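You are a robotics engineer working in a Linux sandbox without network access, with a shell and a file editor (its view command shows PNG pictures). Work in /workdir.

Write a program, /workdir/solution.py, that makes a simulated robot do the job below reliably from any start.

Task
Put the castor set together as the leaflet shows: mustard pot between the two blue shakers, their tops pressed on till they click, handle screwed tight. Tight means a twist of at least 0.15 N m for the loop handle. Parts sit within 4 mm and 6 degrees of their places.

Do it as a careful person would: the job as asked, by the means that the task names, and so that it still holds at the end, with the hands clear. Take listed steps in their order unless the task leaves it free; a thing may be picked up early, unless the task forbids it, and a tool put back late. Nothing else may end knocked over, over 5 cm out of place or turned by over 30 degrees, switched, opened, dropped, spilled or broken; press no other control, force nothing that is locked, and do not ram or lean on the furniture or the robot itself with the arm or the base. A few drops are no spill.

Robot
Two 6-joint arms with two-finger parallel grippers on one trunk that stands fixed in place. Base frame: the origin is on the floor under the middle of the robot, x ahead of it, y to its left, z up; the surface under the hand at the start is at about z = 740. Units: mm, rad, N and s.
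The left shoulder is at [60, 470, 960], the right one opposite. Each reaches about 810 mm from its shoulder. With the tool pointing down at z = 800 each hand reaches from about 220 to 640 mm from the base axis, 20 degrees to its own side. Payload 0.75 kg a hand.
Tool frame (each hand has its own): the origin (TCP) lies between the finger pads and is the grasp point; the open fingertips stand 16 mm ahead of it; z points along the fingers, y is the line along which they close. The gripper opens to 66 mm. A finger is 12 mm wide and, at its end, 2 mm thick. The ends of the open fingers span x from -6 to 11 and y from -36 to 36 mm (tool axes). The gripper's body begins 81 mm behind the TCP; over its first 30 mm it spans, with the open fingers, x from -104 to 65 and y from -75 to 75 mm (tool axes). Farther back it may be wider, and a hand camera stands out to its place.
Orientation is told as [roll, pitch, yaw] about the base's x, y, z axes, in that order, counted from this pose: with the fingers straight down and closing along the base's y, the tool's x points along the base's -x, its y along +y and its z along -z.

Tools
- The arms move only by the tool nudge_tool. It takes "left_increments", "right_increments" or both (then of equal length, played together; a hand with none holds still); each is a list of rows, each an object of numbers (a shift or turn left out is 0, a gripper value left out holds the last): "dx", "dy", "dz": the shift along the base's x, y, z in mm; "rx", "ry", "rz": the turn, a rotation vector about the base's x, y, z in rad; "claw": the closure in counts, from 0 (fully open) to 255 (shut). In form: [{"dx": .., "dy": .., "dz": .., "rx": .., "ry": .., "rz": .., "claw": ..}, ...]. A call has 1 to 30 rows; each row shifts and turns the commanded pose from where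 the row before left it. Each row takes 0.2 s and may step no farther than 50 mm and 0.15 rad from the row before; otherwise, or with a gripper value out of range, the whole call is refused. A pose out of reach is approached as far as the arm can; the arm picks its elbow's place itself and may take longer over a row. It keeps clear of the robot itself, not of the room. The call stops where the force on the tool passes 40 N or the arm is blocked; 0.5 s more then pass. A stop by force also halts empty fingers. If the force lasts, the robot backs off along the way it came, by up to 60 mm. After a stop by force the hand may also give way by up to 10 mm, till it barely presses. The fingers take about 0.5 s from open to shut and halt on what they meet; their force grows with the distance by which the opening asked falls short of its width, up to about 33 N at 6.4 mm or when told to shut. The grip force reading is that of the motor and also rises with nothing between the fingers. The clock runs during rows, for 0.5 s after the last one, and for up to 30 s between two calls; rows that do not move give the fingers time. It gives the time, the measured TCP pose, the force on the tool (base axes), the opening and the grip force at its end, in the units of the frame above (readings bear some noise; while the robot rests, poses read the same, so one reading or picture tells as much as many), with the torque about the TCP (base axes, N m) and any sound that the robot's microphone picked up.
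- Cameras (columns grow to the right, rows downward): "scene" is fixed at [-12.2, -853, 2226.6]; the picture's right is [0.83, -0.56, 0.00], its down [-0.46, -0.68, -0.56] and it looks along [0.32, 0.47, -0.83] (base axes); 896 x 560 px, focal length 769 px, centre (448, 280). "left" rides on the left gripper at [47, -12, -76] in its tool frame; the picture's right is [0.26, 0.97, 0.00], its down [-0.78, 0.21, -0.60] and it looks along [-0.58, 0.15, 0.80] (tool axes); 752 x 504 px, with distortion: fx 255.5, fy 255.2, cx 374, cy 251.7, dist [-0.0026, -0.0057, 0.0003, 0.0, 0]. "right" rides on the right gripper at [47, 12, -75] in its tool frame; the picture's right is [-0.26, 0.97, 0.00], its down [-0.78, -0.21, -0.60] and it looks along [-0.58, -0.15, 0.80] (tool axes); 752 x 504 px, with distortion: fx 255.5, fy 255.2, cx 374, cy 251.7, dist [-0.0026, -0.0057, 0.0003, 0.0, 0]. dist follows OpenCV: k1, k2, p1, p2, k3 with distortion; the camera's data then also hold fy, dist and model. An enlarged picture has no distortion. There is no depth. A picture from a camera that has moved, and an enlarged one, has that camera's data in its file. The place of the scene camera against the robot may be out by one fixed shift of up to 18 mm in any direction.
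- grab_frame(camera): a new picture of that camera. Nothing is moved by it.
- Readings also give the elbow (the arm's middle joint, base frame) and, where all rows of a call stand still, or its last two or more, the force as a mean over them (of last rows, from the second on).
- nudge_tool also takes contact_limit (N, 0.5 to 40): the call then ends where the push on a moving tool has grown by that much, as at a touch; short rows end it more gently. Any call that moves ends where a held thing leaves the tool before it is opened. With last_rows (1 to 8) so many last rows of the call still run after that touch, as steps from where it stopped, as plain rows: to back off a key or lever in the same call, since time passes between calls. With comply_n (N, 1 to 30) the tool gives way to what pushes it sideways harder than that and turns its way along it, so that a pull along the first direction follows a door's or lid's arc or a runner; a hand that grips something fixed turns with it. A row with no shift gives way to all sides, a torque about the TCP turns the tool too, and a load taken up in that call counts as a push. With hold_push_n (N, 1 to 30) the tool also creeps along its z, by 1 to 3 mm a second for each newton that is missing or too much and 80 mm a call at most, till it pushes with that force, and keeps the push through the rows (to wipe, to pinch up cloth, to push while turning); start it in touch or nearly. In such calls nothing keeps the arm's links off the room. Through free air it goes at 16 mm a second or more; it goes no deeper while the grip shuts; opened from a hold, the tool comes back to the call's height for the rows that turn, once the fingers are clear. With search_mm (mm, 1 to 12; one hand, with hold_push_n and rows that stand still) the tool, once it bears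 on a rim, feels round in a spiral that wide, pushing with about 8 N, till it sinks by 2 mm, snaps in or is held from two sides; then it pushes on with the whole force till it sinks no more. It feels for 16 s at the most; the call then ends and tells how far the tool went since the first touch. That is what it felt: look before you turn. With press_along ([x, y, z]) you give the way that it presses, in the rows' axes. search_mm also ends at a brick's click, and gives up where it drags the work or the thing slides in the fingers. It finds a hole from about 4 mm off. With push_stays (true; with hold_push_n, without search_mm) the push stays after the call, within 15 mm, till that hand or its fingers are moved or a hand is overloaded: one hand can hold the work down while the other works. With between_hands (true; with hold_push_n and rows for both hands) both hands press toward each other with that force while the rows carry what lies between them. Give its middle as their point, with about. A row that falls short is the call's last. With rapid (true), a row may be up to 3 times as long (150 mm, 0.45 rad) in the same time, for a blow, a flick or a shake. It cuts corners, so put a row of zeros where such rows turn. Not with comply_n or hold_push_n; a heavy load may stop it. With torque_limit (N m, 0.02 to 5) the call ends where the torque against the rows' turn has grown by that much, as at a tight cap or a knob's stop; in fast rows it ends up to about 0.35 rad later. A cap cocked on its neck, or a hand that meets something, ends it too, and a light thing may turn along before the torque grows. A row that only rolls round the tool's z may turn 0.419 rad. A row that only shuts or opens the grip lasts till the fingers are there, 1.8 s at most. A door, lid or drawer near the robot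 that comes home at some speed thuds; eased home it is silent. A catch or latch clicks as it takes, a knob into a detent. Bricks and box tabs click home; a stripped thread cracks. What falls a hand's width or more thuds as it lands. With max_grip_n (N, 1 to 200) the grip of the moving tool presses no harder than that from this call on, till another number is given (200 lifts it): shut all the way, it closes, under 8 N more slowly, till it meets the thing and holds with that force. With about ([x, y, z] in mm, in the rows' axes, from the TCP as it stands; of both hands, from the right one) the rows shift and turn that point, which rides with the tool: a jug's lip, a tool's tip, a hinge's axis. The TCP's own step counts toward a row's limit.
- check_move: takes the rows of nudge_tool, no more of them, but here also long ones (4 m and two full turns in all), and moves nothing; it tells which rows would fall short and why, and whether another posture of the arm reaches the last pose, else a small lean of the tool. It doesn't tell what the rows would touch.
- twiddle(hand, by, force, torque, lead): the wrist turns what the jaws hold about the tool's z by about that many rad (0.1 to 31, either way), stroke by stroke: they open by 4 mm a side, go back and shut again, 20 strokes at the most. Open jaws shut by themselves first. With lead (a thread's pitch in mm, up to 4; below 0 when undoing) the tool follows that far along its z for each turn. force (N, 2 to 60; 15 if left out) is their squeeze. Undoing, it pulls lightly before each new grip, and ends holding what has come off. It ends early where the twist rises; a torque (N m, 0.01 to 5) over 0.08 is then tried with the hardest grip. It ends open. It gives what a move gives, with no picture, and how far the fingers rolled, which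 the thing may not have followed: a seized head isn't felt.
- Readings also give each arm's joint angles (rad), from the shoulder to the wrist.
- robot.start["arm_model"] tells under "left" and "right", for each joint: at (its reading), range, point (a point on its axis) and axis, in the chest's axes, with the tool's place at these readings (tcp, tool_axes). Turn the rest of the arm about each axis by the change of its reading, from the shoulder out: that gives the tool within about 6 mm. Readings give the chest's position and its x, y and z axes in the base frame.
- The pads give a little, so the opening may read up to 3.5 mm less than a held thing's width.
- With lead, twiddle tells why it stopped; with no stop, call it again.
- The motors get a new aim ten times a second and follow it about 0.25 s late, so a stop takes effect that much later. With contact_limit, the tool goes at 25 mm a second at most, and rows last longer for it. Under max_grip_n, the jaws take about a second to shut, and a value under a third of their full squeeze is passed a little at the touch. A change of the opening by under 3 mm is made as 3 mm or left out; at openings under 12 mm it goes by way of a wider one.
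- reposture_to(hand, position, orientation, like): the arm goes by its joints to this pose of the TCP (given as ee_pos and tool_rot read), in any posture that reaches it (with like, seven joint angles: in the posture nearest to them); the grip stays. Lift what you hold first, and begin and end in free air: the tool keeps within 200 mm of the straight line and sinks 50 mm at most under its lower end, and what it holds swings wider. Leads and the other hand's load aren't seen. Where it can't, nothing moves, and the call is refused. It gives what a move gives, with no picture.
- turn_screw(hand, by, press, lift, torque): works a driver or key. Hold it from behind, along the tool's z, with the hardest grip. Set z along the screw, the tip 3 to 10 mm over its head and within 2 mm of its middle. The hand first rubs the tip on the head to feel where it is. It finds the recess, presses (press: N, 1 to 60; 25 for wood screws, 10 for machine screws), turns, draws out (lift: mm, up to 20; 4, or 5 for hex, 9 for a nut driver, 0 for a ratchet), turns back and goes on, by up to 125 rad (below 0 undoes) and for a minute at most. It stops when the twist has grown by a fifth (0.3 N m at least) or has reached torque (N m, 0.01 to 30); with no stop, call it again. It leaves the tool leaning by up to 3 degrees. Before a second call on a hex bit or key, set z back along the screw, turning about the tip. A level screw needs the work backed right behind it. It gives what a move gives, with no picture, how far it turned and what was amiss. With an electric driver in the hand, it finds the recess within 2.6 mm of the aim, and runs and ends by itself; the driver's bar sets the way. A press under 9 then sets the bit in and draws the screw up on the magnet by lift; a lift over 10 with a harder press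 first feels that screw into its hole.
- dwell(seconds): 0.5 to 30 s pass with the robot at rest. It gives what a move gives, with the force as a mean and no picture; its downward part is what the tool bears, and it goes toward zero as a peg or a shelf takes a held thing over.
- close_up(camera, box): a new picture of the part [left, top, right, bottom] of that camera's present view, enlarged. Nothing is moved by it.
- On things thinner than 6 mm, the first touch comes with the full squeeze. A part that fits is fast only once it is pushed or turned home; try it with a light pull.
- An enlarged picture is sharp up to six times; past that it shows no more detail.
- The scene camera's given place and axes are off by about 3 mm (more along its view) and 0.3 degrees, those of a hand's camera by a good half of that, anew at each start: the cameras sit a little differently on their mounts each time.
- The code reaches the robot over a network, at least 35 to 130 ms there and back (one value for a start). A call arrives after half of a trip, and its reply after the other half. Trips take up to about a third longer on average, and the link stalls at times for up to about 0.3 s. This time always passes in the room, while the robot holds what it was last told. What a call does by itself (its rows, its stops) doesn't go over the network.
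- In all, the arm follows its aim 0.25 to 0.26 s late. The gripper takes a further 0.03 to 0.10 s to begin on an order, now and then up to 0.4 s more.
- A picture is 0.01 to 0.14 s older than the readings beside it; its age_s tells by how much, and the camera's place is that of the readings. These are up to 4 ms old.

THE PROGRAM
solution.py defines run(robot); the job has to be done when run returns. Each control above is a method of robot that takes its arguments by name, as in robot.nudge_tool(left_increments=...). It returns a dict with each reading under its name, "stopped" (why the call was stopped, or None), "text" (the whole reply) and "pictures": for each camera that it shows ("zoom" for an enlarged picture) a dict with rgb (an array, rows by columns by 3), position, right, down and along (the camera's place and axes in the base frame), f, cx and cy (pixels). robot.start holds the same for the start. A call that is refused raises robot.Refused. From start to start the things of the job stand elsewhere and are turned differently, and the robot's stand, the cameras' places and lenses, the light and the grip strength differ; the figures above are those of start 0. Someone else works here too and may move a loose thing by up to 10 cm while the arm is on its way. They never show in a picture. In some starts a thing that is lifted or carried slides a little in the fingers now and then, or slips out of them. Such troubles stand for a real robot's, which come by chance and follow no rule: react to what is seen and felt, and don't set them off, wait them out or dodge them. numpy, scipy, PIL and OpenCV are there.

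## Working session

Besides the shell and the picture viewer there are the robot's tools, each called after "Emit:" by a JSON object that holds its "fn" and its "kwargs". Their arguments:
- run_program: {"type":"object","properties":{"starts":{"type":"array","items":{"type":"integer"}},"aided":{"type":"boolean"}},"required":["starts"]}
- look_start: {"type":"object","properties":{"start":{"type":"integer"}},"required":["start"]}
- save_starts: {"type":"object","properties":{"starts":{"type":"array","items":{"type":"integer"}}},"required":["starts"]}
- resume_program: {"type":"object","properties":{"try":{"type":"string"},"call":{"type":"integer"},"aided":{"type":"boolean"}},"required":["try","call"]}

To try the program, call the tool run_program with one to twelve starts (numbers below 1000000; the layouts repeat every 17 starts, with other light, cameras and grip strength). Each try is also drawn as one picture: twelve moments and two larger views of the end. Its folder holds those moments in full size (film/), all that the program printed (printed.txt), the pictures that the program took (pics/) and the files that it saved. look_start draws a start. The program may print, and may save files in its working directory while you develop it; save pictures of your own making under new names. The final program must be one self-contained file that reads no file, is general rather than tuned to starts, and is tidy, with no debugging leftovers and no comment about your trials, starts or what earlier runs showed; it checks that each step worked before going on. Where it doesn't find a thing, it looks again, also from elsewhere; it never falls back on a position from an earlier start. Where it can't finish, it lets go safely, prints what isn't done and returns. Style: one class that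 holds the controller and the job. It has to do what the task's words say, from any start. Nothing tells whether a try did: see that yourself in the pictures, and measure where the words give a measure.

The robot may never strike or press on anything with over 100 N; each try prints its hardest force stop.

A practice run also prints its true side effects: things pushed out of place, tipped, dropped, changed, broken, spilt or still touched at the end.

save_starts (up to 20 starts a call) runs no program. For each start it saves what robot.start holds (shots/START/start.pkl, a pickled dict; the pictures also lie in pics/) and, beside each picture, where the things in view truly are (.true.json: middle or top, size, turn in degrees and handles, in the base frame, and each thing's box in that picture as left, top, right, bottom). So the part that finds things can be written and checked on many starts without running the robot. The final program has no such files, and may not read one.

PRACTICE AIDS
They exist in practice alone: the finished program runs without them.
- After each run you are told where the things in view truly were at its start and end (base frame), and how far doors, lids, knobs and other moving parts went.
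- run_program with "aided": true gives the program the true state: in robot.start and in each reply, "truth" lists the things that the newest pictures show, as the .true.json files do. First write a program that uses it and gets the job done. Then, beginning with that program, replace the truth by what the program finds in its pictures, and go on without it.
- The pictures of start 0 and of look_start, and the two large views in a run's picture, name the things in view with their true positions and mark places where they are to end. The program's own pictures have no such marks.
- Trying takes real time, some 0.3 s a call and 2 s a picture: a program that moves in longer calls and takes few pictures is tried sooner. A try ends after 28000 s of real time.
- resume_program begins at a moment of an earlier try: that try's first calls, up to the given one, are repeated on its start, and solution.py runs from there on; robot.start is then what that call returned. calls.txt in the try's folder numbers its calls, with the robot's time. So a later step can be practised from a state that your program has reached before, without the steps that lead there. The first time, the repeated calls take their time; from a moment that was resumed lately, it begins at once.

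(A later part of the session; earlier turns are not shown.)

Emit:
{"fn": "run_program", "kwargs": {"starts": [68,70,73,74,76,81,84,97,89,96,88,95]}}

```text
start 68: the program ran to its end; ended at 1470 s after 992 calls; force stops 0; side effects: none; picture: runs/040_start68/film.png
truly, at the start (base frame, mm): castor stand middle [468.0, 8.0, 787.0], turned 86.0 degrees; ring frame middle [455.0, 204.0, 761.0], turned 89.0 degrees; red cruet middle [726.0, -341.0, 759.0], turned 98.0 degrees; glass stopper middle [576.0, -382.0, 769.0], turned -137.0 degrees; red cruet middle [405.0, -216.0, 795.0], turned -109.0 degrees; glass stopper middle [649.0, -194.0, 769.0], turned -71.0 degrees; blue shaker middle [521.0, -128.0, 786.0], turned -85.0 degrees; blue shaker middle [507.0, -181.0, 786.0], turned -174.0 degrees; yellow mustard pot middle [610.0, -270.0, 778.0], turned -85.0 degrees; mustard lid middle [667.0, -140.0, 760.0], turned -32.0 degrees; shaker top middle [452.0, -134.0, 760.0], turned -85.0 degrees; shaker top middle [458.0, -204.0, 760.0], turned -85.0 degrees; loop handle middle [456.0, 384.0, 757.0], turned -50.0 degrees; purple felt board middle [508.0, 17.0, 752.0], turned -85.0 degrees
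truly, at the end (base frame, mm): castor stand middle [473.0, 8.0, 787.0], turned 83.0 degrees; ring frame middle [477.0, 11.0, 803.0], turned 130.0 degrees; red cruet middle [416.0, 2.0, 809.0], turned 151.0 degrees; glass stopper middle [416.0, 2.0, 863.0], turned -25.0 degrees; red cruet middle [460.0, -48.0, 809.0], turned 1.0 degrees; glass stopper middle [459.0, -48.0, 863.0], turned -102.0 degrees; blue shaker middle [520.0, -23.0, 800.0], turned -73.0 degrees; blue shaker middle [451.0, 60.0, 800.0], turned 176.0 degrees; yellow mustard pot middle [516.0, 44.0, 792.0], turned -140.0 degrees; mustard lid middle [517.0, 43.0, 830.0], turned 146.0 degrees; shaker top middle [451.0, 60.0, 840.0], turned -124.0 degrees; shaker top middle [520.0, -23.0, 839.0], turned -9.0 degrees; loop handle middle [473.0, 8.0, 871.0], turned -31.0 degrees
The castor set is put together.

start 70: the program ran to its end; ended at 1358 s after 893 calls; force stops 0; side effects: none; picture: runs/040_start70/film.png
truly, at the start (base frame, mm): castor stand middle [469.0, -32.0, 787.0], turned 11.0 degrees; ring frame middle [481.0, 180.0, 761.0], turned -95.0 degrees; red cruet middle [588.0, -396.0, 795.0], turned 62.0 degrees; glass stopper middle [647.0, -142.0, 769.0], turned -109.0 degrees; red cruet middle [663.0, -284.0, 795.0], turned -83.0 degrees; glass stopper middle [669.0, -219.0, 760.0], turned -147.0 degrees; blue shaker middle [531.0, -178.0, 786.0], turned -88.0 degrees; blue shaker middle [533.0, -248.0, 786.0], turned -88.0 degrees; yellow mustard pot middle [610.0, -326.0, 778.0], turned -88.0 degrees; mustard lid middle [466.0, -354.0, 765.0], turned -124.0 degrees; shaker top middle [461.0, -180.0, 760.0], turned -88.0 degrees; shaker top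 middle [463.0, -250.0, 760.0], turned -88.0 degrees; loop handle middle [517.0, 312.0, 805.0], turned -88.0 degrees; purple felt board middle [527.0, -33.0, 752.0], turned -88.0 degrees
truly, at the end (base frame, mm): castor stand middle [465.0, -32.0, 787.0], turned 11.0 degrees; ring frame middle [459.0, -33.0, 803.0], turned -77.0 degrees; red cruet middle [408.0, -45.0, 809.0], turned 111.0 degrees; glass stopper middle [459.0, -89.0, 863.0], turned -170.0 degrees; red cruet middle [460.0, -89.0, 809.0], turned -108.0 degrees; glass stopper middle [408.0, -45.0, 863.0], turned -178.0 degrees; blue shaker middle [436.0, 17.0, 800.0], turned -132.0 degrees; blue shaker middle [517.0, -54.0, 800.0], turned -57.0 degrees; yellow mustard pot middle [503.0, 10.0, 792.0], turned -15.0 degrees; mustard lid middle [503.0, 10.0, 830.0], turned -85.0 degrees; shaker top middle [517.0, -54.0, 839.0], turned -125.0 degrees; shaker top middle [436.0, 17.0, 840.0], turned -135.0 degrees; loop handle middle [465.0, -32.0, 871.0], turned -81.0 degrees
Trouble: the top is no longer where it was
The castor set is put together.

start 73: the program ran to its end; ended at 1522 s after 1007 calls; force stops 0; side effects: none; picture: runs/040_start73/film.png
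truly, at the start (base frame, mm): castor stand middle [499.0, 14.0, 787.0], turned -93.0 degrees; ring frame middle [514.0, 213.0, 761.0], turned -93.0 degrees; red cruet middle [556.0, -166.0, 795.0], turned 9.0 degrees; glass stopper middle [637.0, -258.0, 760.0], turned 41.0 degrees; red cruet middle [674.0, -341.0, 760.0], turned -98.0 degrees; glass stopper middle [616.0, -195.0, 769.0], turned -62.0 degrees; blue shaker middle [501.0, -131.0, 786.0], turned -93.0 degrees; blue shaker middle [498.0, -201.0, 786.0], turned -93.0 degrees; yellow mustard pot middle [568.0, -285.0, 778.0], turned -93.0 degrees; mustard lid middle [474.0, -420.0, 760.0], turned 16.0 degrees; shaker top middle [431.0, -128.0, 760.0], turned -93.0 degrees; shaker top middle [428.0, -197.0, 760.0], turned -93.0 degrees; loop handle middle [536.0, 340.0, 757.0], turned -50.0 degrees; purple felt board middle [509.0, 13.0, 752.0], turned -93.0 degrees
truly, at the end (base frame, mm): castor stand middle [504.0, 13.0, 787.0], turned -95.0 degrees; ring frame middle [501.0, 8.0, 803.0], turned -27.0 degrees; red cruet middle [448.0, 21.0, 809.0], turned -82.0 degrees; blue shaker middle [495.0, 68.0, 800.0], turned -58.0 degrees; blue shaker middle [544.0, -29.0, 800.0], turned -68.0 degrees; yellow mustard pot middle [553.0, 39.0, 792.0], turned 79.0 degrees; mustard lid middle [553.0, 38.0, 830.0], turned -144.0 degrees; shaker top middle [543.0, -29.0, 840.0], turned 10.0 degrees; shaker top middle [495.0, 68.0, 839.0], turned -157.0 degrees; loop handle middle [504.0, 13.0, 871.0], turned -26.0 degrees
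The castor set is put together.

start 74: the program ran to its end; ended at 1539 s after 981 calls; force stops 0; side effects: none; picture: runs/040_start74/film.png
truly, at the start (base frame, mm): castor stand middle [492.0, 107.0, 787.0], turned -89.0 degrees; ring frame middle [417.0, 309.0, 761.0], turned 57.0 degrees; red cruet middle [592.0, -40.0, 795.0], turned -1.0 degrees; glass stopper middle [544.0, -263.0, 758.0], turned -88.0 degrees; red cruet middle [677.0, 31.0, 783.0], turned 78.0 degrees; glass stopper middle [632.0, -145.0, 769.0], turned -36.0 degrees; blue shaker middle [515.0, -32.0, 786.0], turned 46.0 degrees; blue shaker middle [507.0, -108.0, 786.0], turned -89.0 degrees; yellow mustard pot middle [570.0, -196.0, 778.0], turned 114.0 degrees; mustard lid middle [438.0, -188.0, 765.0], turned -94.0 degrees; shaker top middle [436.0, -40.0, 760.0], turned -89.0 degrees; shaker top middle [437.0, -110.0, 760.0], turned -89.0 degrees; loop handle middle [494.0, 503.0, 756.0], turned -124.0 degrees; purple felt board middle [502.0, 107.0, 752.0], turned -89.0 degrees
truly, at the end (base frame, mm): castor stand middle [435.0, 123.0, 787.0], turned -87.0 degrees; ring frame middle [429.0, 125.0, 803.0], turned -111.0 degrees; red cruet middle [400.0, 78.0, 809.0], turned -5.0 degrees; glass stopper middle [400.0, 77.0, 863.0], turned 84.0 degrees; red cruet middle [381.0, 142.0, 809.0], turned -2.0 degrees; glass stopper middle [381.0, 141.0, 863.0], turned -50.0 degrees; blue shaker middle [466.0, 74.0, 800.0], turned 116.0 degrees; blue shaker middle [438.0, 179.0, 800.0], turned -138.0 degrees; yellow mustard pot middle [489.0, 139.0, 792.0], turned -176.0 degrees; mustard lid middle [490.0, 139.0, 830.0], turned 165.0 degrees; shaker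 top middle [466.0, 74.0, 839.0], turned -101.0 degrees; shaker top middle [438.0, 179.0, 839.0], turned -131.0 degrees; loop handle middle [435.0, 123.0, 871.0], turned -21.0 degrees
The castor set is put together.

start 76: the program ran to its end; ended at 1462 s after 1035 calls; force stops 0; side effects: none; picture: runs/040_start76/film.png
truly, at the start (base frame, mm): castor stand middle [403.0, -22.0, 787.0], turned 107.0 degrees; ring frame middle [486.0, 217.0, 761.0], turned -141.0 degrees; red cruet middle [655.0, 168.0, 795.0], turned -121.0 degrees; glass stopper middle [481.0, -284.0, 769.0], turned -59.0 degrees; red cruet middle [650.0, 1.0, 795.0], turned 102.0 degrees; glass stopper middle [591.0, -397.0, 769.0], turned 84.0 degrees; blue shaker middle [535.0, -156.0, 786.0], turned -89.0 degrees; blue shaker middle [537.0, -226.0, 786.0], turned -89.0 degrees; yellow mustard pot middle [600.0, -289.0, 778.0], turned -149.0 degrees; mustard lid middle [549.0, -16.0, 765.0], turned -19.0 degrees; shaker top middle [465.0, -158.0, 760.0], turned -89.0 degrees; shaker top middle [467.0, -228.0, 760.0], turned -89.0 degrees; loop handle middle [536.0, 403.0, 755.0], turned 136.0 degrees; purple felt board middle [532.0, -11.0, 752.0], turned -89.0 degrees
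truly, at the end (base frame, mm): castor stand middle [445.0, -10.0, 787.0], turned 106.0 degrees; ring frame middle [440.0, -9.0, 803.0], turned -109.0 degrees; red cruet middle [445.0, 46.0, 809.0], turned -97.0 degrees; glass stopper middle [392.0, 8.0, 863.0], turned -39.0 degrees; red cruet middle [392.0, 7.0, 809.0], turned 87.0 degrees; glass stopper middle [444.0, 46.0, 863.0], turned -174.0 degrees; blue shaker middle [411.0, -57.0, 800.0], turned -134.0 degrees; blue shaker middle [500.0, 6.0, 800.0], turned 22.0 degrees; yellow mustard pot middle [477.0, -58.0, 792.0], turned -106.0 degrees; mustard lid middle [477.0, -57.0, 830.0], turned 136.0 degrees; shaker top middle [411.0, -57.0, 839.0], turned -12.0 degrees; shaker top middle [500.0, 6.0, 839.0], turned -129.0 degrees; loop handle middle [445.0, -10.0, 871.0], turned 177.0 degrees
Trouble: the frame is no longer where it was
Trouble: the top does not click
The castor set is put together.

start 81: the program ran to its end; ended at 1550 s after 1035 calls; force stops 0; side effects: none; picture: runs/040_start81/film.png
truly, at the start (base frame, mm): castor stand middle [506.0, -23.0, 787.0], turned -86.0 degrees; ring frame middle [511.0, 224.0, 761.0], turned 179.0 degrees; red cruet middle [690.0, 127.0, 778.0], turned -78.0 degrees; glass stopper middle [499.0, -299.0, 769.0], turned -59.0 degrees; red cruet middle [629.0, -157.0, 795.0], turned 69.0 degrees; glass stopper middle [527.0, -438.0, 769.0], turned -175.0 degrees; blue shaker middle [526.0, -167.0, 786.0], turned -86.0 degrees; blue shaker middle [531.0, -237.0, 786.0], turned -86.0 degrees; yellow mustard pot middle [597.0, -329.0, 778.0], turned 79.0 degrees; mustard lid middle [635.0, -405.0, 765.0], turned 16.0 degrees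; shaker top middle [463.0, -162.0, 760.0], turned -71.0 degrees; shaker top middle [461.0, -242.0, 760.0], turned -86.0 degrees; loop handle middle [489.0, 403.0, 753.0], turned 77.0 degrees; purple felt board middle [516.0, -23.0, 752.0], turned -86.0 degrees
truly, at the end (base frame, mm): castor stand middle [506.0, 2.0, 787.0], turned -101.0 degrees; ring frame middle [504.0, 7.0, 803.0], turned -163.0 degrees; red cruet middle [488.0, -51.0, 809.0], turned 1.0 degrees; glass stopper middle [449.0, 2.0, 863.0], turned -167.0 degrees; red cruet middle [448.0, 2.0, 809.0], turned 69.0 degrees; glass stopper middle [488.0, -52.0, 863.0], turned -34.0 degrees; blue shaker middle [489.0, 56.0, 800.0], turned -42.0 degrees; blue shaker middle [550.0, -34.0, 800.0], turned -142.0 degrees; yellow mustard pot middle [552.0, 35.0, 792.0], turned 67.0 degrees; mustard lid middle [553.0, 36.0, 830.0], turned 60.0 degrees; shaker top middle [489.0, 56.0, 839.0], turned -2.0 degrees; shaker top middle [550.0, -34.0, 840.0], turned -56.0 degrees; loop handle middle [506.0, 2.0, 871.0], turned -17.0 degrees
Trouble: there is no clear way for the right arm
Trouble: the handle is not in the fingers as it should be
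Trouble: the handle is no longer where it was
The castor set is put together.

start 84: the program ran to its end; ended at 1364 s after 907 calls; force stops 0; side effects: none; picture: runs/040_start84/film.png
truly, at the start (base frame, mm): castor stand middle [546.0, -65.0, 787.0], turned 85.0 degrees; ring frame middle [468.0, 133.0, 761.0], turned -86.0 degrees; red cruet middle [492.0, -350.0, 795.0], turned -98.0 degrees; glass stopper middle [621.0, -203.0, 769.0], turned 22.0 degrees; red cruet middle [622.0, -266.0, 795.0], turned -20.0 degrees; glass stopper middle [552.0, -430.0, 769.0], turned -20.0 degrees; blue shaker middle [502.0, -200.0, 786.0], turned 6.0 degrees; blue shaker middle [502.0, -281.0, 786.0], turned -86.0 degrees; yellow mustard pot middle [582.0, -355.0, 778.0], turned -86.0 degrees; mustard lid middle [602.0, -419.0, 765.0], turned 22.0 degrees; shaker top middle [409.0, -206.0, 760.0], turned 97.0 degrees; shaker top middle [432.0, -286.0, 760.0], turned -86.0 degrees; loop handle middle [455.0, 313.0, 757.0], turned -147.0 degrees; purple felt board middle [487.0, -66.0, 752.0], turned -86.0 degrees
truly, at the end (base frame, mm): castor stand middle [549.0, -53.0, 787.0], turned 79.0 degrees; ring frame middle [548.0, -48.0, 803.0], turned -160.0 degrees; red cruet middle [533.0, -108.0, 809.0], turned -16.0 degrees; glass stopper middle [533.0, -109.0, 863.0], turned 35.0 degrees; red cruet middle [492.0, -55.0, 809.0], turned -2.0 degrees; glass stopper middle [492.0, -56.0, 863.0], turned 76.0 degrees; blue shaker middle [531.0, 1.0, 800.0], turned -3.0 degrees; blue shaker middle [597.0, -83.0, 800.0], turned -133.0 degrees; yellow mustard pot middle [594.0, -18.0, 792.0], turned 35.0 degrees; mustard lid middle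 [594.0, -18.0, 830.0], turned 95.0 degrees; shaker top middle [597.0, -83.0, 839.0], turned 157.0 degrees; shaker top middle [531.0, 1.0, 839.0], turned 8.0 degrees; loop handle middle [549.0, -53.0, 871.0], turned -13.0 degrees
Trouble: the frame is no longer where it was
The castor set is put together.

start 97: the program ran to its end; ended at 1297 s after 898 calls; force stops 0; side effects: none; picture: runs/040_start97/film.png
truly, at the start (base frame, mm): castor stand middle [534.0, 49.0, 787.0], turned -91.0 degrees; ring frame middle [514.0, 274.0, 761.0], turned 172.0 degrees; red cruet middle [355.0, 82.0, 760.0], turned 85.0 degrees; glass stopper middle [428.0, -154.0, 769.0], turned -12.0 degrees; red cruet middle [715.0, -121.0, 781.0], turned 144.0 degrees; glass stopper middle [555.0, -301.0, 769.0], turned 138.0 degrees; blue shaker middle [541.0, -96.0, 786.0], turned -91.0 degrees; blue shaker middle [540.0, -166.0, 786.0], turned -91.0 degrees; yellow mustard pot middle [629.0, -232.0, 778.0], turned 135.0 degrees; mustard lid middle [405.0, -398.0, 756.0], turned -92.0 degrees; shaker top middle [471.0, -95.0, 760.0], turned -91.0 degrees; shaker top middle [470.0, -165.0, 760.0], turned -91.0 degrees; loop handle middle [536.0, 440.0, 757.0], turned -58.0 degrees; purple felt board middle [544.0, 49.0, 752.0], turned -91.0 degrees
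truly, at the end (base frame, mm): castor stand middle [530.0, 49.0, 787.0], turned -92.0 degrees; ring frame middle [536.0, 51.0, 803.0], turned 110.0 degrees; red cruet middle [529.0, 105.0, 809.0], turned -152.0 degrees; glass stopper middle [529.0, 104.0, 863.0], turned -40.0 degrees; red cruet middle [475.0, 65.0, 809.0], turned 74.0 degrees; glass stopper middle [476.0, 65.0, 863.0], turned -149.0 degrees; blue shaker middle [500.0, 1.0, 800.0], turned -78.0 degrees; blue shaker middle [583.0, 68.0, 800.0], turned -25.0 degrees; yellow mustard pot middle [567.0, 4.0, 792.0], turned -4.0 degrees; mustard lid middle [568.0, 3.0, 830.0], turned -171.0 degrees; shaker top middle [583.0, 68.0, 840.0], turned -148.0 degrees; shaker top middle [500.0, 1.0, 839.0], turned -143.0 degrees; loop handle middle [530.0, 49.0, 871.0], turned 47.0 degrees
The castor set is put together.

start 89: the program ran to its end; ended at 1391 s after 950 calls; force stops 0; side effects: none; picture: runs/040_start89/film.png
truly, at the start (base frame, mm): castor stand middle [459.0, -33.0, 787.0], turned 100.0 degrees; ring frame middle [590.0, 185.0, 761.0], turned -88.0 degrees; red cruet middle [689.0, -92.0, 795.0], turned 60.0 degrees; glass stopper middle [465.0, -207.0, 769.0], turned 117.0 degrees; red cruet middle [787.0, -305.0, 760.0], turned -82.0 degrees; glass stopper middle [664.0, -395.0, 769.0], turned -55.0 degrees; blue shaker middle [564.0, -169.0, 786.0], turned -92.0 degrees; blue shaker middle [583.0, -224.0, 786.0], turned -84.0 degrees; yellow mustard pot middle [666.0, -296.0, 778.0], turned -84.0 degrees; mustard lid middle [655.0, -222.0, 765.0], turned 173.0 degrees; shaker top middle [506.0, -161.0, 760.0], turned -84.0 degrees; shaker top middle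 [513.0, -231.0, 760.0], turned -84.0 degrees; loop handle middle [522.0, 318.0, 757.0], turned 62.0 degrees; purple felt board middle [561.0, -10.0, 752.0], turned -84.0 degrees
truly, at the end (base frame, mm): castor stand middle [476.0, -27.0, 787.0], turned 105.0 degrees; ring frame middle [471.0, -29.0, 803.0], turned -72.0 degrees; red cruet middle [476.0, -84.0, 809.0], turned 31.0 degrees; glass stopper middle [422.0, -44.0, 863.0], turned 161.0 degrees; red cruet middle [422.0, -44.0, 809.0], turned -149.0 degrees; glass stopper middle [476.0, -84.0, 863.0], turned -59.0 degrees; blue shaker middle [530.0, -46.0, 800.0], turned -144.0 degrees; blue shaker middle [444.0, 19.0, 800.0], turned -63.0 degrees; yellow mustard pot middle [510.0, 18.0, 792.0], turned 101.0 degrees; mustard lid middle [510.0, 18.0, 830.0], turned -151.0 degrees; shaker top middle [444.0, 19.0, 840.0], turned -76.0 degrees; shaker top middle [530.0, -46.0, 839.0], turned -152.0 degrees; loop handle middle [476.0, -27.0, 871.0], turned -49.0 degrees
The castor set is put together.

start 96: the program ran to its end; ended at 1711 s after 1093 calls; force stops 0; side effects: none; picture: runs/040_start96/film.png
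truly, at the start (base frame, mm): castor stand middle [413.0, 50.0, 787.0], turned -19.0 degrees; ring frame middle [533.0, 251.0, 761.0], turned -89.0 degrees; red cruet middle [718.0, 161.0, 782.0], turned 2.0 degrees; glass stopper middle [608.0, -367.0, 769.0], turned -142.0 degrees; red cruet middle [589.0, 29.0, 795.0], turned 163.0 degrees; glass stopper middle [649.0, -167.0, 769.0], turned -56.0 degrees; blue shaker middle [543.0, -93.0, 786.0], turned -89.0 degrees; blue shaker middle [545.0, -163.0, 786.0], turned -89.0 degrees; yellow mustard pot middle [609.0, -262.0, 778.0], turned 85.0 degrees; mustard lid middle [689.0, -240.0, 760.0], turned 19.0 degrees; shaker top middle [473.0, -94.0, 760.0], turned -89.0 degrees; shaker top middle [485.0, -173.0, 760.0], turned 152.0 degrees; loop handle middle [543.0, 378.0, 757.0], turned 83.0 degrees; purple felt board middle [541.0, 52.0, 752.0], turned -89.0 degrees
truly, at the end (base frame, mm): castor stand middle [461.0, 48.0, 787.0], turned -19.0 degrees; ring frame middle [462.0, 53.0, 803.0], turned -177.0 degrees; red cruet middle [431.0, 1.0, 809.0], turned 97.0 degrees; glass stopper middle [408.0, 61.0, 863.0], turned -47.0 degrees; red cruet middle [407.0, 62.0, 809.0], turned 99.0 degrees; glass stopper middle [431.0, 1.0, 863.0], turned -32.0 degrees; blue shaker middle [459.0, 104.0, 800.0], turned -17.0 degrees; blue shaker middle [499.0, 3.0, 800.0], turned -83.0 degrees; yellow mustard pot middle [517.0, 67.0, 792.0], turned 100.0 degrees; mustard lid middle [517.0, 67.0, 830.0], turned 112.0 degrees; shaker top middle [459.0, 104.0, 839.0], turned 11.0 degrees; shaker top middle [499.0, 3.0, 839.0], turned -99.0 degrees; loop handle middle [461.0, 48.0, 871.0], turned 137.0 degrees
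Trouble: no hand can bring the handle to its seat
The castor set is put together.

start 88: the program ran to its end; ended at 1241 s after 772 calls; force stops 0; side effects: none; picture: runs/040_start88/film.png
truly, at the start (base frame, mm): castor stand middle [451.0, -59.0, 787.0], turned -87.0 degrees; ring frame middle [565.0, 157.0, 761.0], turned -90.0 degrees; red cruet middle [658.0, -192.0, 795.0], turned -16.0 degrees; glass stopper middle [598.0, -429.0, 758.0], turned -92.0 degrees; red cruet middle [634.0, -30.0, 795.0], turned -129.0 degrees; glass stopper middle [645.0, -287.0, 769.0], turned -97.0 degrees; blue shaker middle [568.0, -188.0, 786.0], turned -90.0 degrees; blue shaker middle [567.0, -258.0, 786.0], turned -90.0 degrees; yellow mustard pot middle [645.0, -348.0, 778.0], turned 57.0 degrees; mustard lid middle [625.0, -102.0, 765.0], turned 3.0 degrees; shaker top middle [498.0, -188.0, 760.0], turned -90.0 degrees; shaker top middle [484.0, -278.0, 760.0], turned -126.0 degrees; loop handle middle [571.0, 302.0, 805.0], turned -90.0 degrees; purple felt board middle [569.0, -43.0, 752.0], turned -90.0 degrees
truly, at the end (base frame, mm): castor stand middle [488.0, -58.0, 787.0], turned -89.0 degrees; ring frame middle [484.0, -56.0, 803.0], turned -129.0 degrees; red cruet middle [441.0, -91.0, 809.0], turned 24.0 degrees; glass stopper middle [503.0, -112.0, 863.0], turned -10.0 degrees; red cruet middle [504.0, -113.0, 809.0], turned -75.0 degrees; glass stopper middle [441.0, -91.0, 863.0], turned -45.0 degrees; blue shaker middle [443.0, -24.0, 800.0], turned -65.0 degrees; blue shaker middle [546.0, -63.0, 800.0], turned 3.0 degrees; yellow mustard pot middle [507.0, -6.0, 792.0], turned 90.0 degrees; mustard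 lid middle [612.0, -20.0, 765.0], turned 2.0 degrees; shaker top middle [443.0, -24.0, 839.0], turned -45.0 degrees; shaker top middle [546.0, -63.0, 839.0], turned 170.0 degrees; loop handle middle [571.0, 302.0, 805.0], turned -90.0 degrees
Trouble: the lid is no longer where it was
Trouble: no hand can bring the lid to its seat
Trouble: no hand can bring the lid to its seat
Trouble: no hand can bring the lid to its seat
Trouble: no hand can bring the lid to its seat
Trouble: no hand can bring the lid to its seat
Trouble: no hand can bring the lid to its seat
Trouble: no hand can bring the lid to its seat
Trouble: no hand can bring the lid to its seat
Not done: the lid is not in its seat; the handle is not in its seat; the handle is not tight

start 95: the program ran to its end; ended at 1651 s after 1026 calls; force stops 0; side effects: none; picture: runs/040_start95/film.png
truly, at the start (base frame, mm): castor stand middle [513.0, 27.0, 787.0], turned -89.0 degrees; ring frame middle [503.0, 268.0, 761.0], turned 45.0 degrees; red cruet middle [711.0, -143.0, 777.0], turned -77.0 degrees; glass stopper middle [575.0, -384.0, 769.0], turned 117.0 degrees; red cruet middle [629.0, -351.0, 795.0], turned 133.0 degrees; glass stopper middle [537.0, -306.0, 769.0], turned 106.0 degrees; blue shaker middle [532.0, -99.0, 786.0], turned 9.0 degrees; blue shaker middle [527.0, -188.0, 786.0], turned -89.0 degrees; yellow mustard pot middle [604.0, -266.0, 778.0], turned -89.0 degrees; mustard lid middle [469.0, -297.0, 765.0], turned -28.0 degrees; shaker top middle [456.0, -119.0, 760.0], turned -89.0 degrees; shaker top middle [457.0, -189.0, 760.0], turned -89.0 degrees; loop handle middle [501.0, 411.0, 756.0], turned 20.0 degrees; purple felt board middle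 [523.0, 27.0, 752.0], turned -89.0 degrees
truly, at the end (base frame, mm): castor stand middle [520.0, 24.0, 787.0], turned -91.0 degrees; ring frame middle [525.0, 23.0, 803.0], turned 87.0 degrees; red cruet middle [475.0, 58.0, 809.0], turned 174.0 degrees; glass stopper middle [471.0, -9.0, 863.0], turned 113.0 degrees; red cruet middle [471.0, -8.0, 809.0], turned -129.0 degrees; glass stopper middle [476.0, 59.0, 863.0], turned -163.0 degrees; blue shaker middle [540.0, 76.0, 800.0], turned 93.0 degrees; blue shaker middle [535.0, -32.0, 800.0], turned -3.0 degrees; yellow mustard pot middle [576.0, 20.0, 792.0], turned -13.0 degrees; mustard lid middle [575.0, 19.0, 830.0], turned -84.0 degrees; shaker top middle [540.0, 76.0, 839.0], turned -152.0 degrees; shaker top middle [535.0, -32.0, 839.0], turned -141.0 degrees; loop handle middle [520.0, 24.0, 871.0], turned -28.0 degrees
Trouble: the right arm was stopped: stopped in row 13 (right hand): the held thing left the tool; the commanded pose is now the measured one
Trouble: the cruet is not in the fingers as it should be
Trouble: the shaker is no longer where it was
The castor set is put together.
```

```bash
cd /workdir; ls; wc -l src/*
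```

```text
__pycache__
build.sh
core.py
det.py
devcore.py
drop.py
dry.py
ed.py
exp.py
exp2.py
lg
low.py
mem.py
mont.py
o1.txt
o2.txt
old
pics
pm.py
resume.txt
runs
shots
solution.py
src
st
start0
stats.py
strip.py
syn.py
t.py
t1.py
tab.py
tab2.py
v
viz.py
w1.txt
w2.txt
why.py
why2.py
   103 src/10_head.py
   113 src/20_arm.py
    97 src/30_calib.py
   109 src/35_solids.py
   123 src/40_parts.py
   159 src/45_fit.py
   217 src/50_search.py
   171 src/55_plan.py
   166 src/60_motion.py
   257 src/65_look.py
   198 src/70_handle.py
   243 src/80_job.py
     3 src/90_run.py
    55 src/dev_base.py
  2014 total
```

```bash
cd /workdir; cat src/80_job*
```

```text
    # ------------------------------------------------------------ the job

    def seats_for(self, kind):
        """The free seats for a kind of part, as the leaflet has them."""
        host_kind, height, entry, rim = SEATS.get(kind, [None] * 4)
        hosts = [part for part in self.parts
                 if part.kind == host_kind and not part.lost and (part.seat or part is self.stand)]
        taken = [part.seat for part in self.parts if part.seat]
        rings = [None]
        if host_kind == "frame":
            filled = {part.seat.ring: part.kind for part in self.parts if part.seat and part.seat.ring is not None}
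            rings = {ring for first in range(5) for ring in range(5)
                     if RING_ORDER[(ring - first) % 5] == kind and ring not in filled
                     and all(RING_ORDER[(other - first) % 5] == filled[other] for other in filled)}
        return [Record(host=host, ring=ring, entry=entry, rim=rim,
                       pose=shift(height * Z) if ring is None else RING_PLACES[ring] @ shift(height * Z))
                for host in hosts for ring in rings
                if host_kind in ("stand", "frame") or not any(seat.host is host for seat in taken)]

    def note_seat(self, part):
        """Tells the seat in which a part is, if any, and then sets its pose upright at that height."""
        part.seat = None
        for seat in self.seats_for(part.kind):
            place = seat.host.pose @ seat.pose
            offset, lean = place_of(part.pose) - place_of(place), arc(part.pose[:3, 2], place[:3, 2])
            self.log("  seat", offset, np.degrees(length(lean))) if length(offset) < 20 else None
            in_place = length(offset[:2]) < 8 and abs(offset[2]) < 3.6 and length(lean) < 0.09
            if in_place and (part.clicked or part.kind != "top"):
                part.seat, part.pose = seat, shift(-offset[2] * Z) @ turn(lean, middle_of(part)) @ part.pose
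        return part.seat

    def stages_for(self, part):
        """Free and level places on the table and the board where a part can wait for another grip."""
        x, y = np.mgrid[250:560:15, -520:521:15].reshape(2, -1)
        spots, stages = np.c_[x, y, 0.0 * x], []
        disc = np.concatenate([np.c_[circle(0, 0, radius, 16), [0] * 16] for radius in (10, 25, 40, 55)])
        disc = disc * max(1, part.solid.radius / 50)
        heights = ground_height(self.ground, spots[:, None] + disc[:32])
        spots[:, 2] = heights.max(1)
        gaps = clearance(self.loose_things(part), spots[:, None] + disc + 12 * Z).min(1)
        spots = spots[(np.ptp(heights, axis=1) < 1) & (gaps > 12) & (np.abs(y - self.room[0].pose[1, 3]) < 480)]
        spots = spots[np.argsort(np.abs(spots[:, 1]) + 1.5 * np.abs(spots[:, 0] - 300))]
        while len(spots):
            stages.append(new_place(shift(spots[0]), cost=2.5))
            if part.kind in RESTING_TILTS:
                lying = spin(Y, RESTING_TILTS[part.kind]) @ spin(Z, np.pi / 2) @ shift(-part.solid.middle)
                lying = shift(spots[0]) @ spin(Z, AZIMUTHS[::4]) @ lying
                stages += [new_place(pose, cost=4.0) for pose in lay_down(part.solid, lying, self.ground)]
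            spots = spots[length(spots - spots[0]) > 100]
        return stages

    def loose_things(self, *left_out):
        return [thing for thing in self.things(*left_out) if thing.solid is not BOARD and thing.solid is not FURNITURE]

    def supports(self):
        return [thing for thing in self.room if thing.solid is not LEAFLET]

    def plans_for(self, part, goals, stages=(), ignored=()):
        """A list of the best move for a part, which is empty if there is none."""
        things = self.loose_things(part, *ignored)
        plan = plan_move(self.arms.values(), part, goals, list(stages), things, self.supports())
        return [plan] if plan else []

    def plans_aside(self, part):
        """A list of the best move that takes a part well away from where it is."""
        return self.plans_for(part, [stage for stage in self.stages_for(part)
                                     if length(place_of(stage.pose) - middle_of(part)) > 120])

    def plans_to_free(self, part, goals, stages=(), limit=np.inf):
        """A list of the best move for a loose neighbour without which a part gets to a goal within a cost."""
        near = sorted((other for other in self.parts[1:] if not other.seat and other is not part),
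                      key=lambda other: length(middle_of(other) - middle_of(part)))
        for count, other in enumerate(near[:6], 1):
            if any(plan.cost < limit for plan in self.plans_for(part, goals, stages, near[:count])):
                if plans := self.plans_aside(other):
                    return plans
        return []

    def plan(self, kind):
        """The next move for the handiest waiting part of a kind, or for a part that is in its way."""
        goals = [new_place(seat.host.pose @ seat.pose, seat.entry + 25, seat=seat) for seat in self.seats_for(kind)]
        waiting, plans = [part for part in self.parts if part.kind == kind and not part.seat], []
        for staged, part in product((False, True), waiting):
            if not any(plan.cost < 2.5 for plan in plans):
                plans += self.plans_for(part, goals, self.stages_for(part) if staged else [])
        least = min([plan.cost for plan in plans] + [np.inf])
        for part in waiting if least > 7 else []:
            if freeing := self.plans_to_free(part, goals, self.stages_for(part), least - 2):
                return freeing[0]
        for part in [] if plans else waiting:
            part.lost = True
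        return cheapest(plans, f"no hand can bring the {kind} to its seat")

    def costs_past(self, holds, part, solid, step=(0, 0, 0)):
        """What each of some holds on a part costs past the leaflet and a solid at the stand's place, or beside it."""
        things = [self.room[1], Record(solid=solid, pose=shift(step) @ self.stand.pose)]
        return (picking_costs(hold, part, 25, things, self.supports()).min() + hold.doubt for hold in holds)

    def misplacement(self, points):
        """How far points are from places where the stand is in easy reach and cannot tip over the board's edge."""
        inside = ([420, 130] - np.abs(carry(inverse(self.room[0].pose), points)[..., :2])).min(-1)
        distance = np.min([length((points - arm.shoulder)[..., :2]) for arm in self.arms.values()], 0)
        return np.maximum(np.minimum(47 - inside, inside + 90), 0) + np.maximum(distance - 655, 0)

    def free_steps(self):
        """The steps by which the stand can be slid without meeting anything, the best first."""
        x, y = np.mgrid[-96:97:12, -96:97:12].reshape(2, -1)
        steps = np.c_[x, y, 0.0 * x]
        steps = steps[np.argsort(length(steps) + 4 * self.misplacement(place_of(self.stand.pose) + steps))]
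        rim = carry(self.stand.pose, np.c_[circle(0, 0, 85, 90), [10] * 90])
        return [step for step in steps
                if step.any() and clearance(self.loose_things(self.stand), rim + step * [[[0.5]], [[1]]]).min() > 6]

    def slide_stand(self, step):
        stand = self.stand
        plan = cheapest(self.plans_for(stand, [new_place(shift(step) @ stand.pose)]), "no hand can slide the stand")
        self.log("PLAN stand", step, plan.arm.hand, plan.cost, np.degrees(plan.pitch))
        self.grip(plan)
        plan.arm.held, goal = stand, shift(step) @ tool_pose(plan.arm)
        self.slide(plan.arm, goal, stride=4, touching=True)
        self.slide(plan.arm, shift((place_of(goal) - place_of(tool_pose(plan.arm))) * [1, 1, 0]) @ goal, 4, True)
        self.let_go(plan.arm)
        self.look_after(stand)

    def make_room(self):
        """Slides the empty stand to a good place or fetches a part that its load would cut off; tells if it did."""
        here = place_of(self.stand.pose)
        allowed = max(self.misplacement(here) - 4, 4)
        steps = [step for step in self.free_steps() if self.misplacement(here + step) < allowed]
        if steps and self.misplacement(here) > 7:
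            self.slide_stand(steps[0])
            return True
        for part in self.parts[2:]:
            holds = [hold for hold in holds_for(self.arms.values(), part) if np.isfinite(hold.guess)]
            if not holds or any(map(np.isfinite, self.costs_past(holds, part, LOADED_STAND))):
                continue
            if plans := self.plans_aside(part) or self.plans_to_free(part, self.stages_for(part)):
                self.move(plans[0])
                return True
            costs = [min(self.costs_past(holds, part, self.stand.solid, 0.75 * step)) + length(step) / 30
                     for step in steps]
            if np.isfinite(costs).any():
                self.slide_stand(steps[np.argmin(costs)])
                return True
        return False

    def move(self, plan):
        """Brings a part to a free place or into its seat."""
        self.log("PLAN", plan.part.kind, plan.arm.hand, plan.moves, plan.cost, "pitch", round(np.degrees(plan.pitch)), plan.height, place_of(plan.place.pose), round(np.degrees(tilt_of(plan.place.pose))))
        self.at_hand = plan.part
        plan.part.failed.append(plan)
        self.take(plan)
        if plan.place.seat:
            self.set_in(plan)
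            self.let_go(plan.arm)
            if plan.part.kind == "top":
                self.press_home(plan.arm, plan.part)
            self.check_seat(plan.part, plan.place.seat.host)
        else:
            self.set_down(plan)
        plan.part.failed.pop()
        self.at_hand = None

    def screw(self):
        """Turns the handle half a turn at a time till it is tight."""
        while not self.tight:
            if self.turned > 2 * THREAD:
                self.turned, self.handle.lost = 0.0, True
                raise RuntimeError("the handle does not get tight")
            plan = plan_stroke(self.arms.values(), self.handle, self.things(self.handle))
            self.log("PLAN stroke", plan.arm.hand, plan.cost, np.degrees(tilt_of(plan.grasp @ TOOL_DOWN)), plan.sweep)
            self.grip(plan)
            self.twist(plan)
            self.let_go(plan.arm)

    def recover(self):
        """Empties the hands after a step that failed, and draws them back."""
        self.call("dwell", seconds=2)
        if self.at_hand:
            self.at_hand.lost, self.at_hand = True, None
        for arm in self.arms.values():
            plan, part = arm.plan, arm.held
            if part and arm.opening < 2.5:
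                part.lost = True
            elif part and part is not self.stand and not self.is_entered(plan):
                self.slide(arm, shift(20 * Z) @ tool_pose(arm))
                self.travel(arm, shift(plan.rise * Z) @ plan.start)
                self.slide(arm, shift(Z) @ plan.start, stride=5, touching=True)
            if plan:
                self.let_go(arm)
                plan.part.lost = True
            elif not arm.parked:
                self.slide(arm, tool_pose(arm) @ shift(-40 * Z))
        for arm in self.arms.values():
            self.park(arm)

    def is_entered(self, plan):
        """Whether the held part is far enough in its seat to stay there."""
        offset = place_of(plan.part.pose) - place_of(plan.place.pose)
        return plan.place.seat and length(offset[:2]) < 10 and offset[2] < plan.place.seat.entry - 3

    def waiting(self):
        return [part.kind for part in self.parts[1:] if part.lost or not part.seat]

    def advance(self):
        """Does the next step of the leaflet."""
        if self.waiting()[:1] == ["frame"] and self.preparations < 8:
            self.preparations += 1
            if self.make_room():
                return
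        if self.waiting():
            self.move(self.plan(self.waiting()[0]))
        else:
            self.screw()

    def assemble(self):
        """Works through the leaflet, taking each trouble as it comes."""
        upset = False
        while self.patience > 0:
            try:
                if upset:
                    self.recover()
                    upset = False
                if self.ground is None:
                    self.survey()
                self.review()
                self.save()
                if self.tight and not self.waiting():
                    break
                self.patience -= 1
                self.advance()
            except Exception as trouble:
                print("Trouble:", trouble)
                self.log("TROUBLE", trouble, self.trace(trouble))
                self.patience, upset = self.patience - 7, True
        for _ in range(3):
            with suppress(Exception):
                self.recover()
                break
        undone = [f"the {kind} is not in its seat" for kind in self.waiting()]
        undone += [] if self.tight else ["the handle is not tight"]
        print("Not done: " + "; ".join(undone) if undone else "The castor set is put together.")
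```

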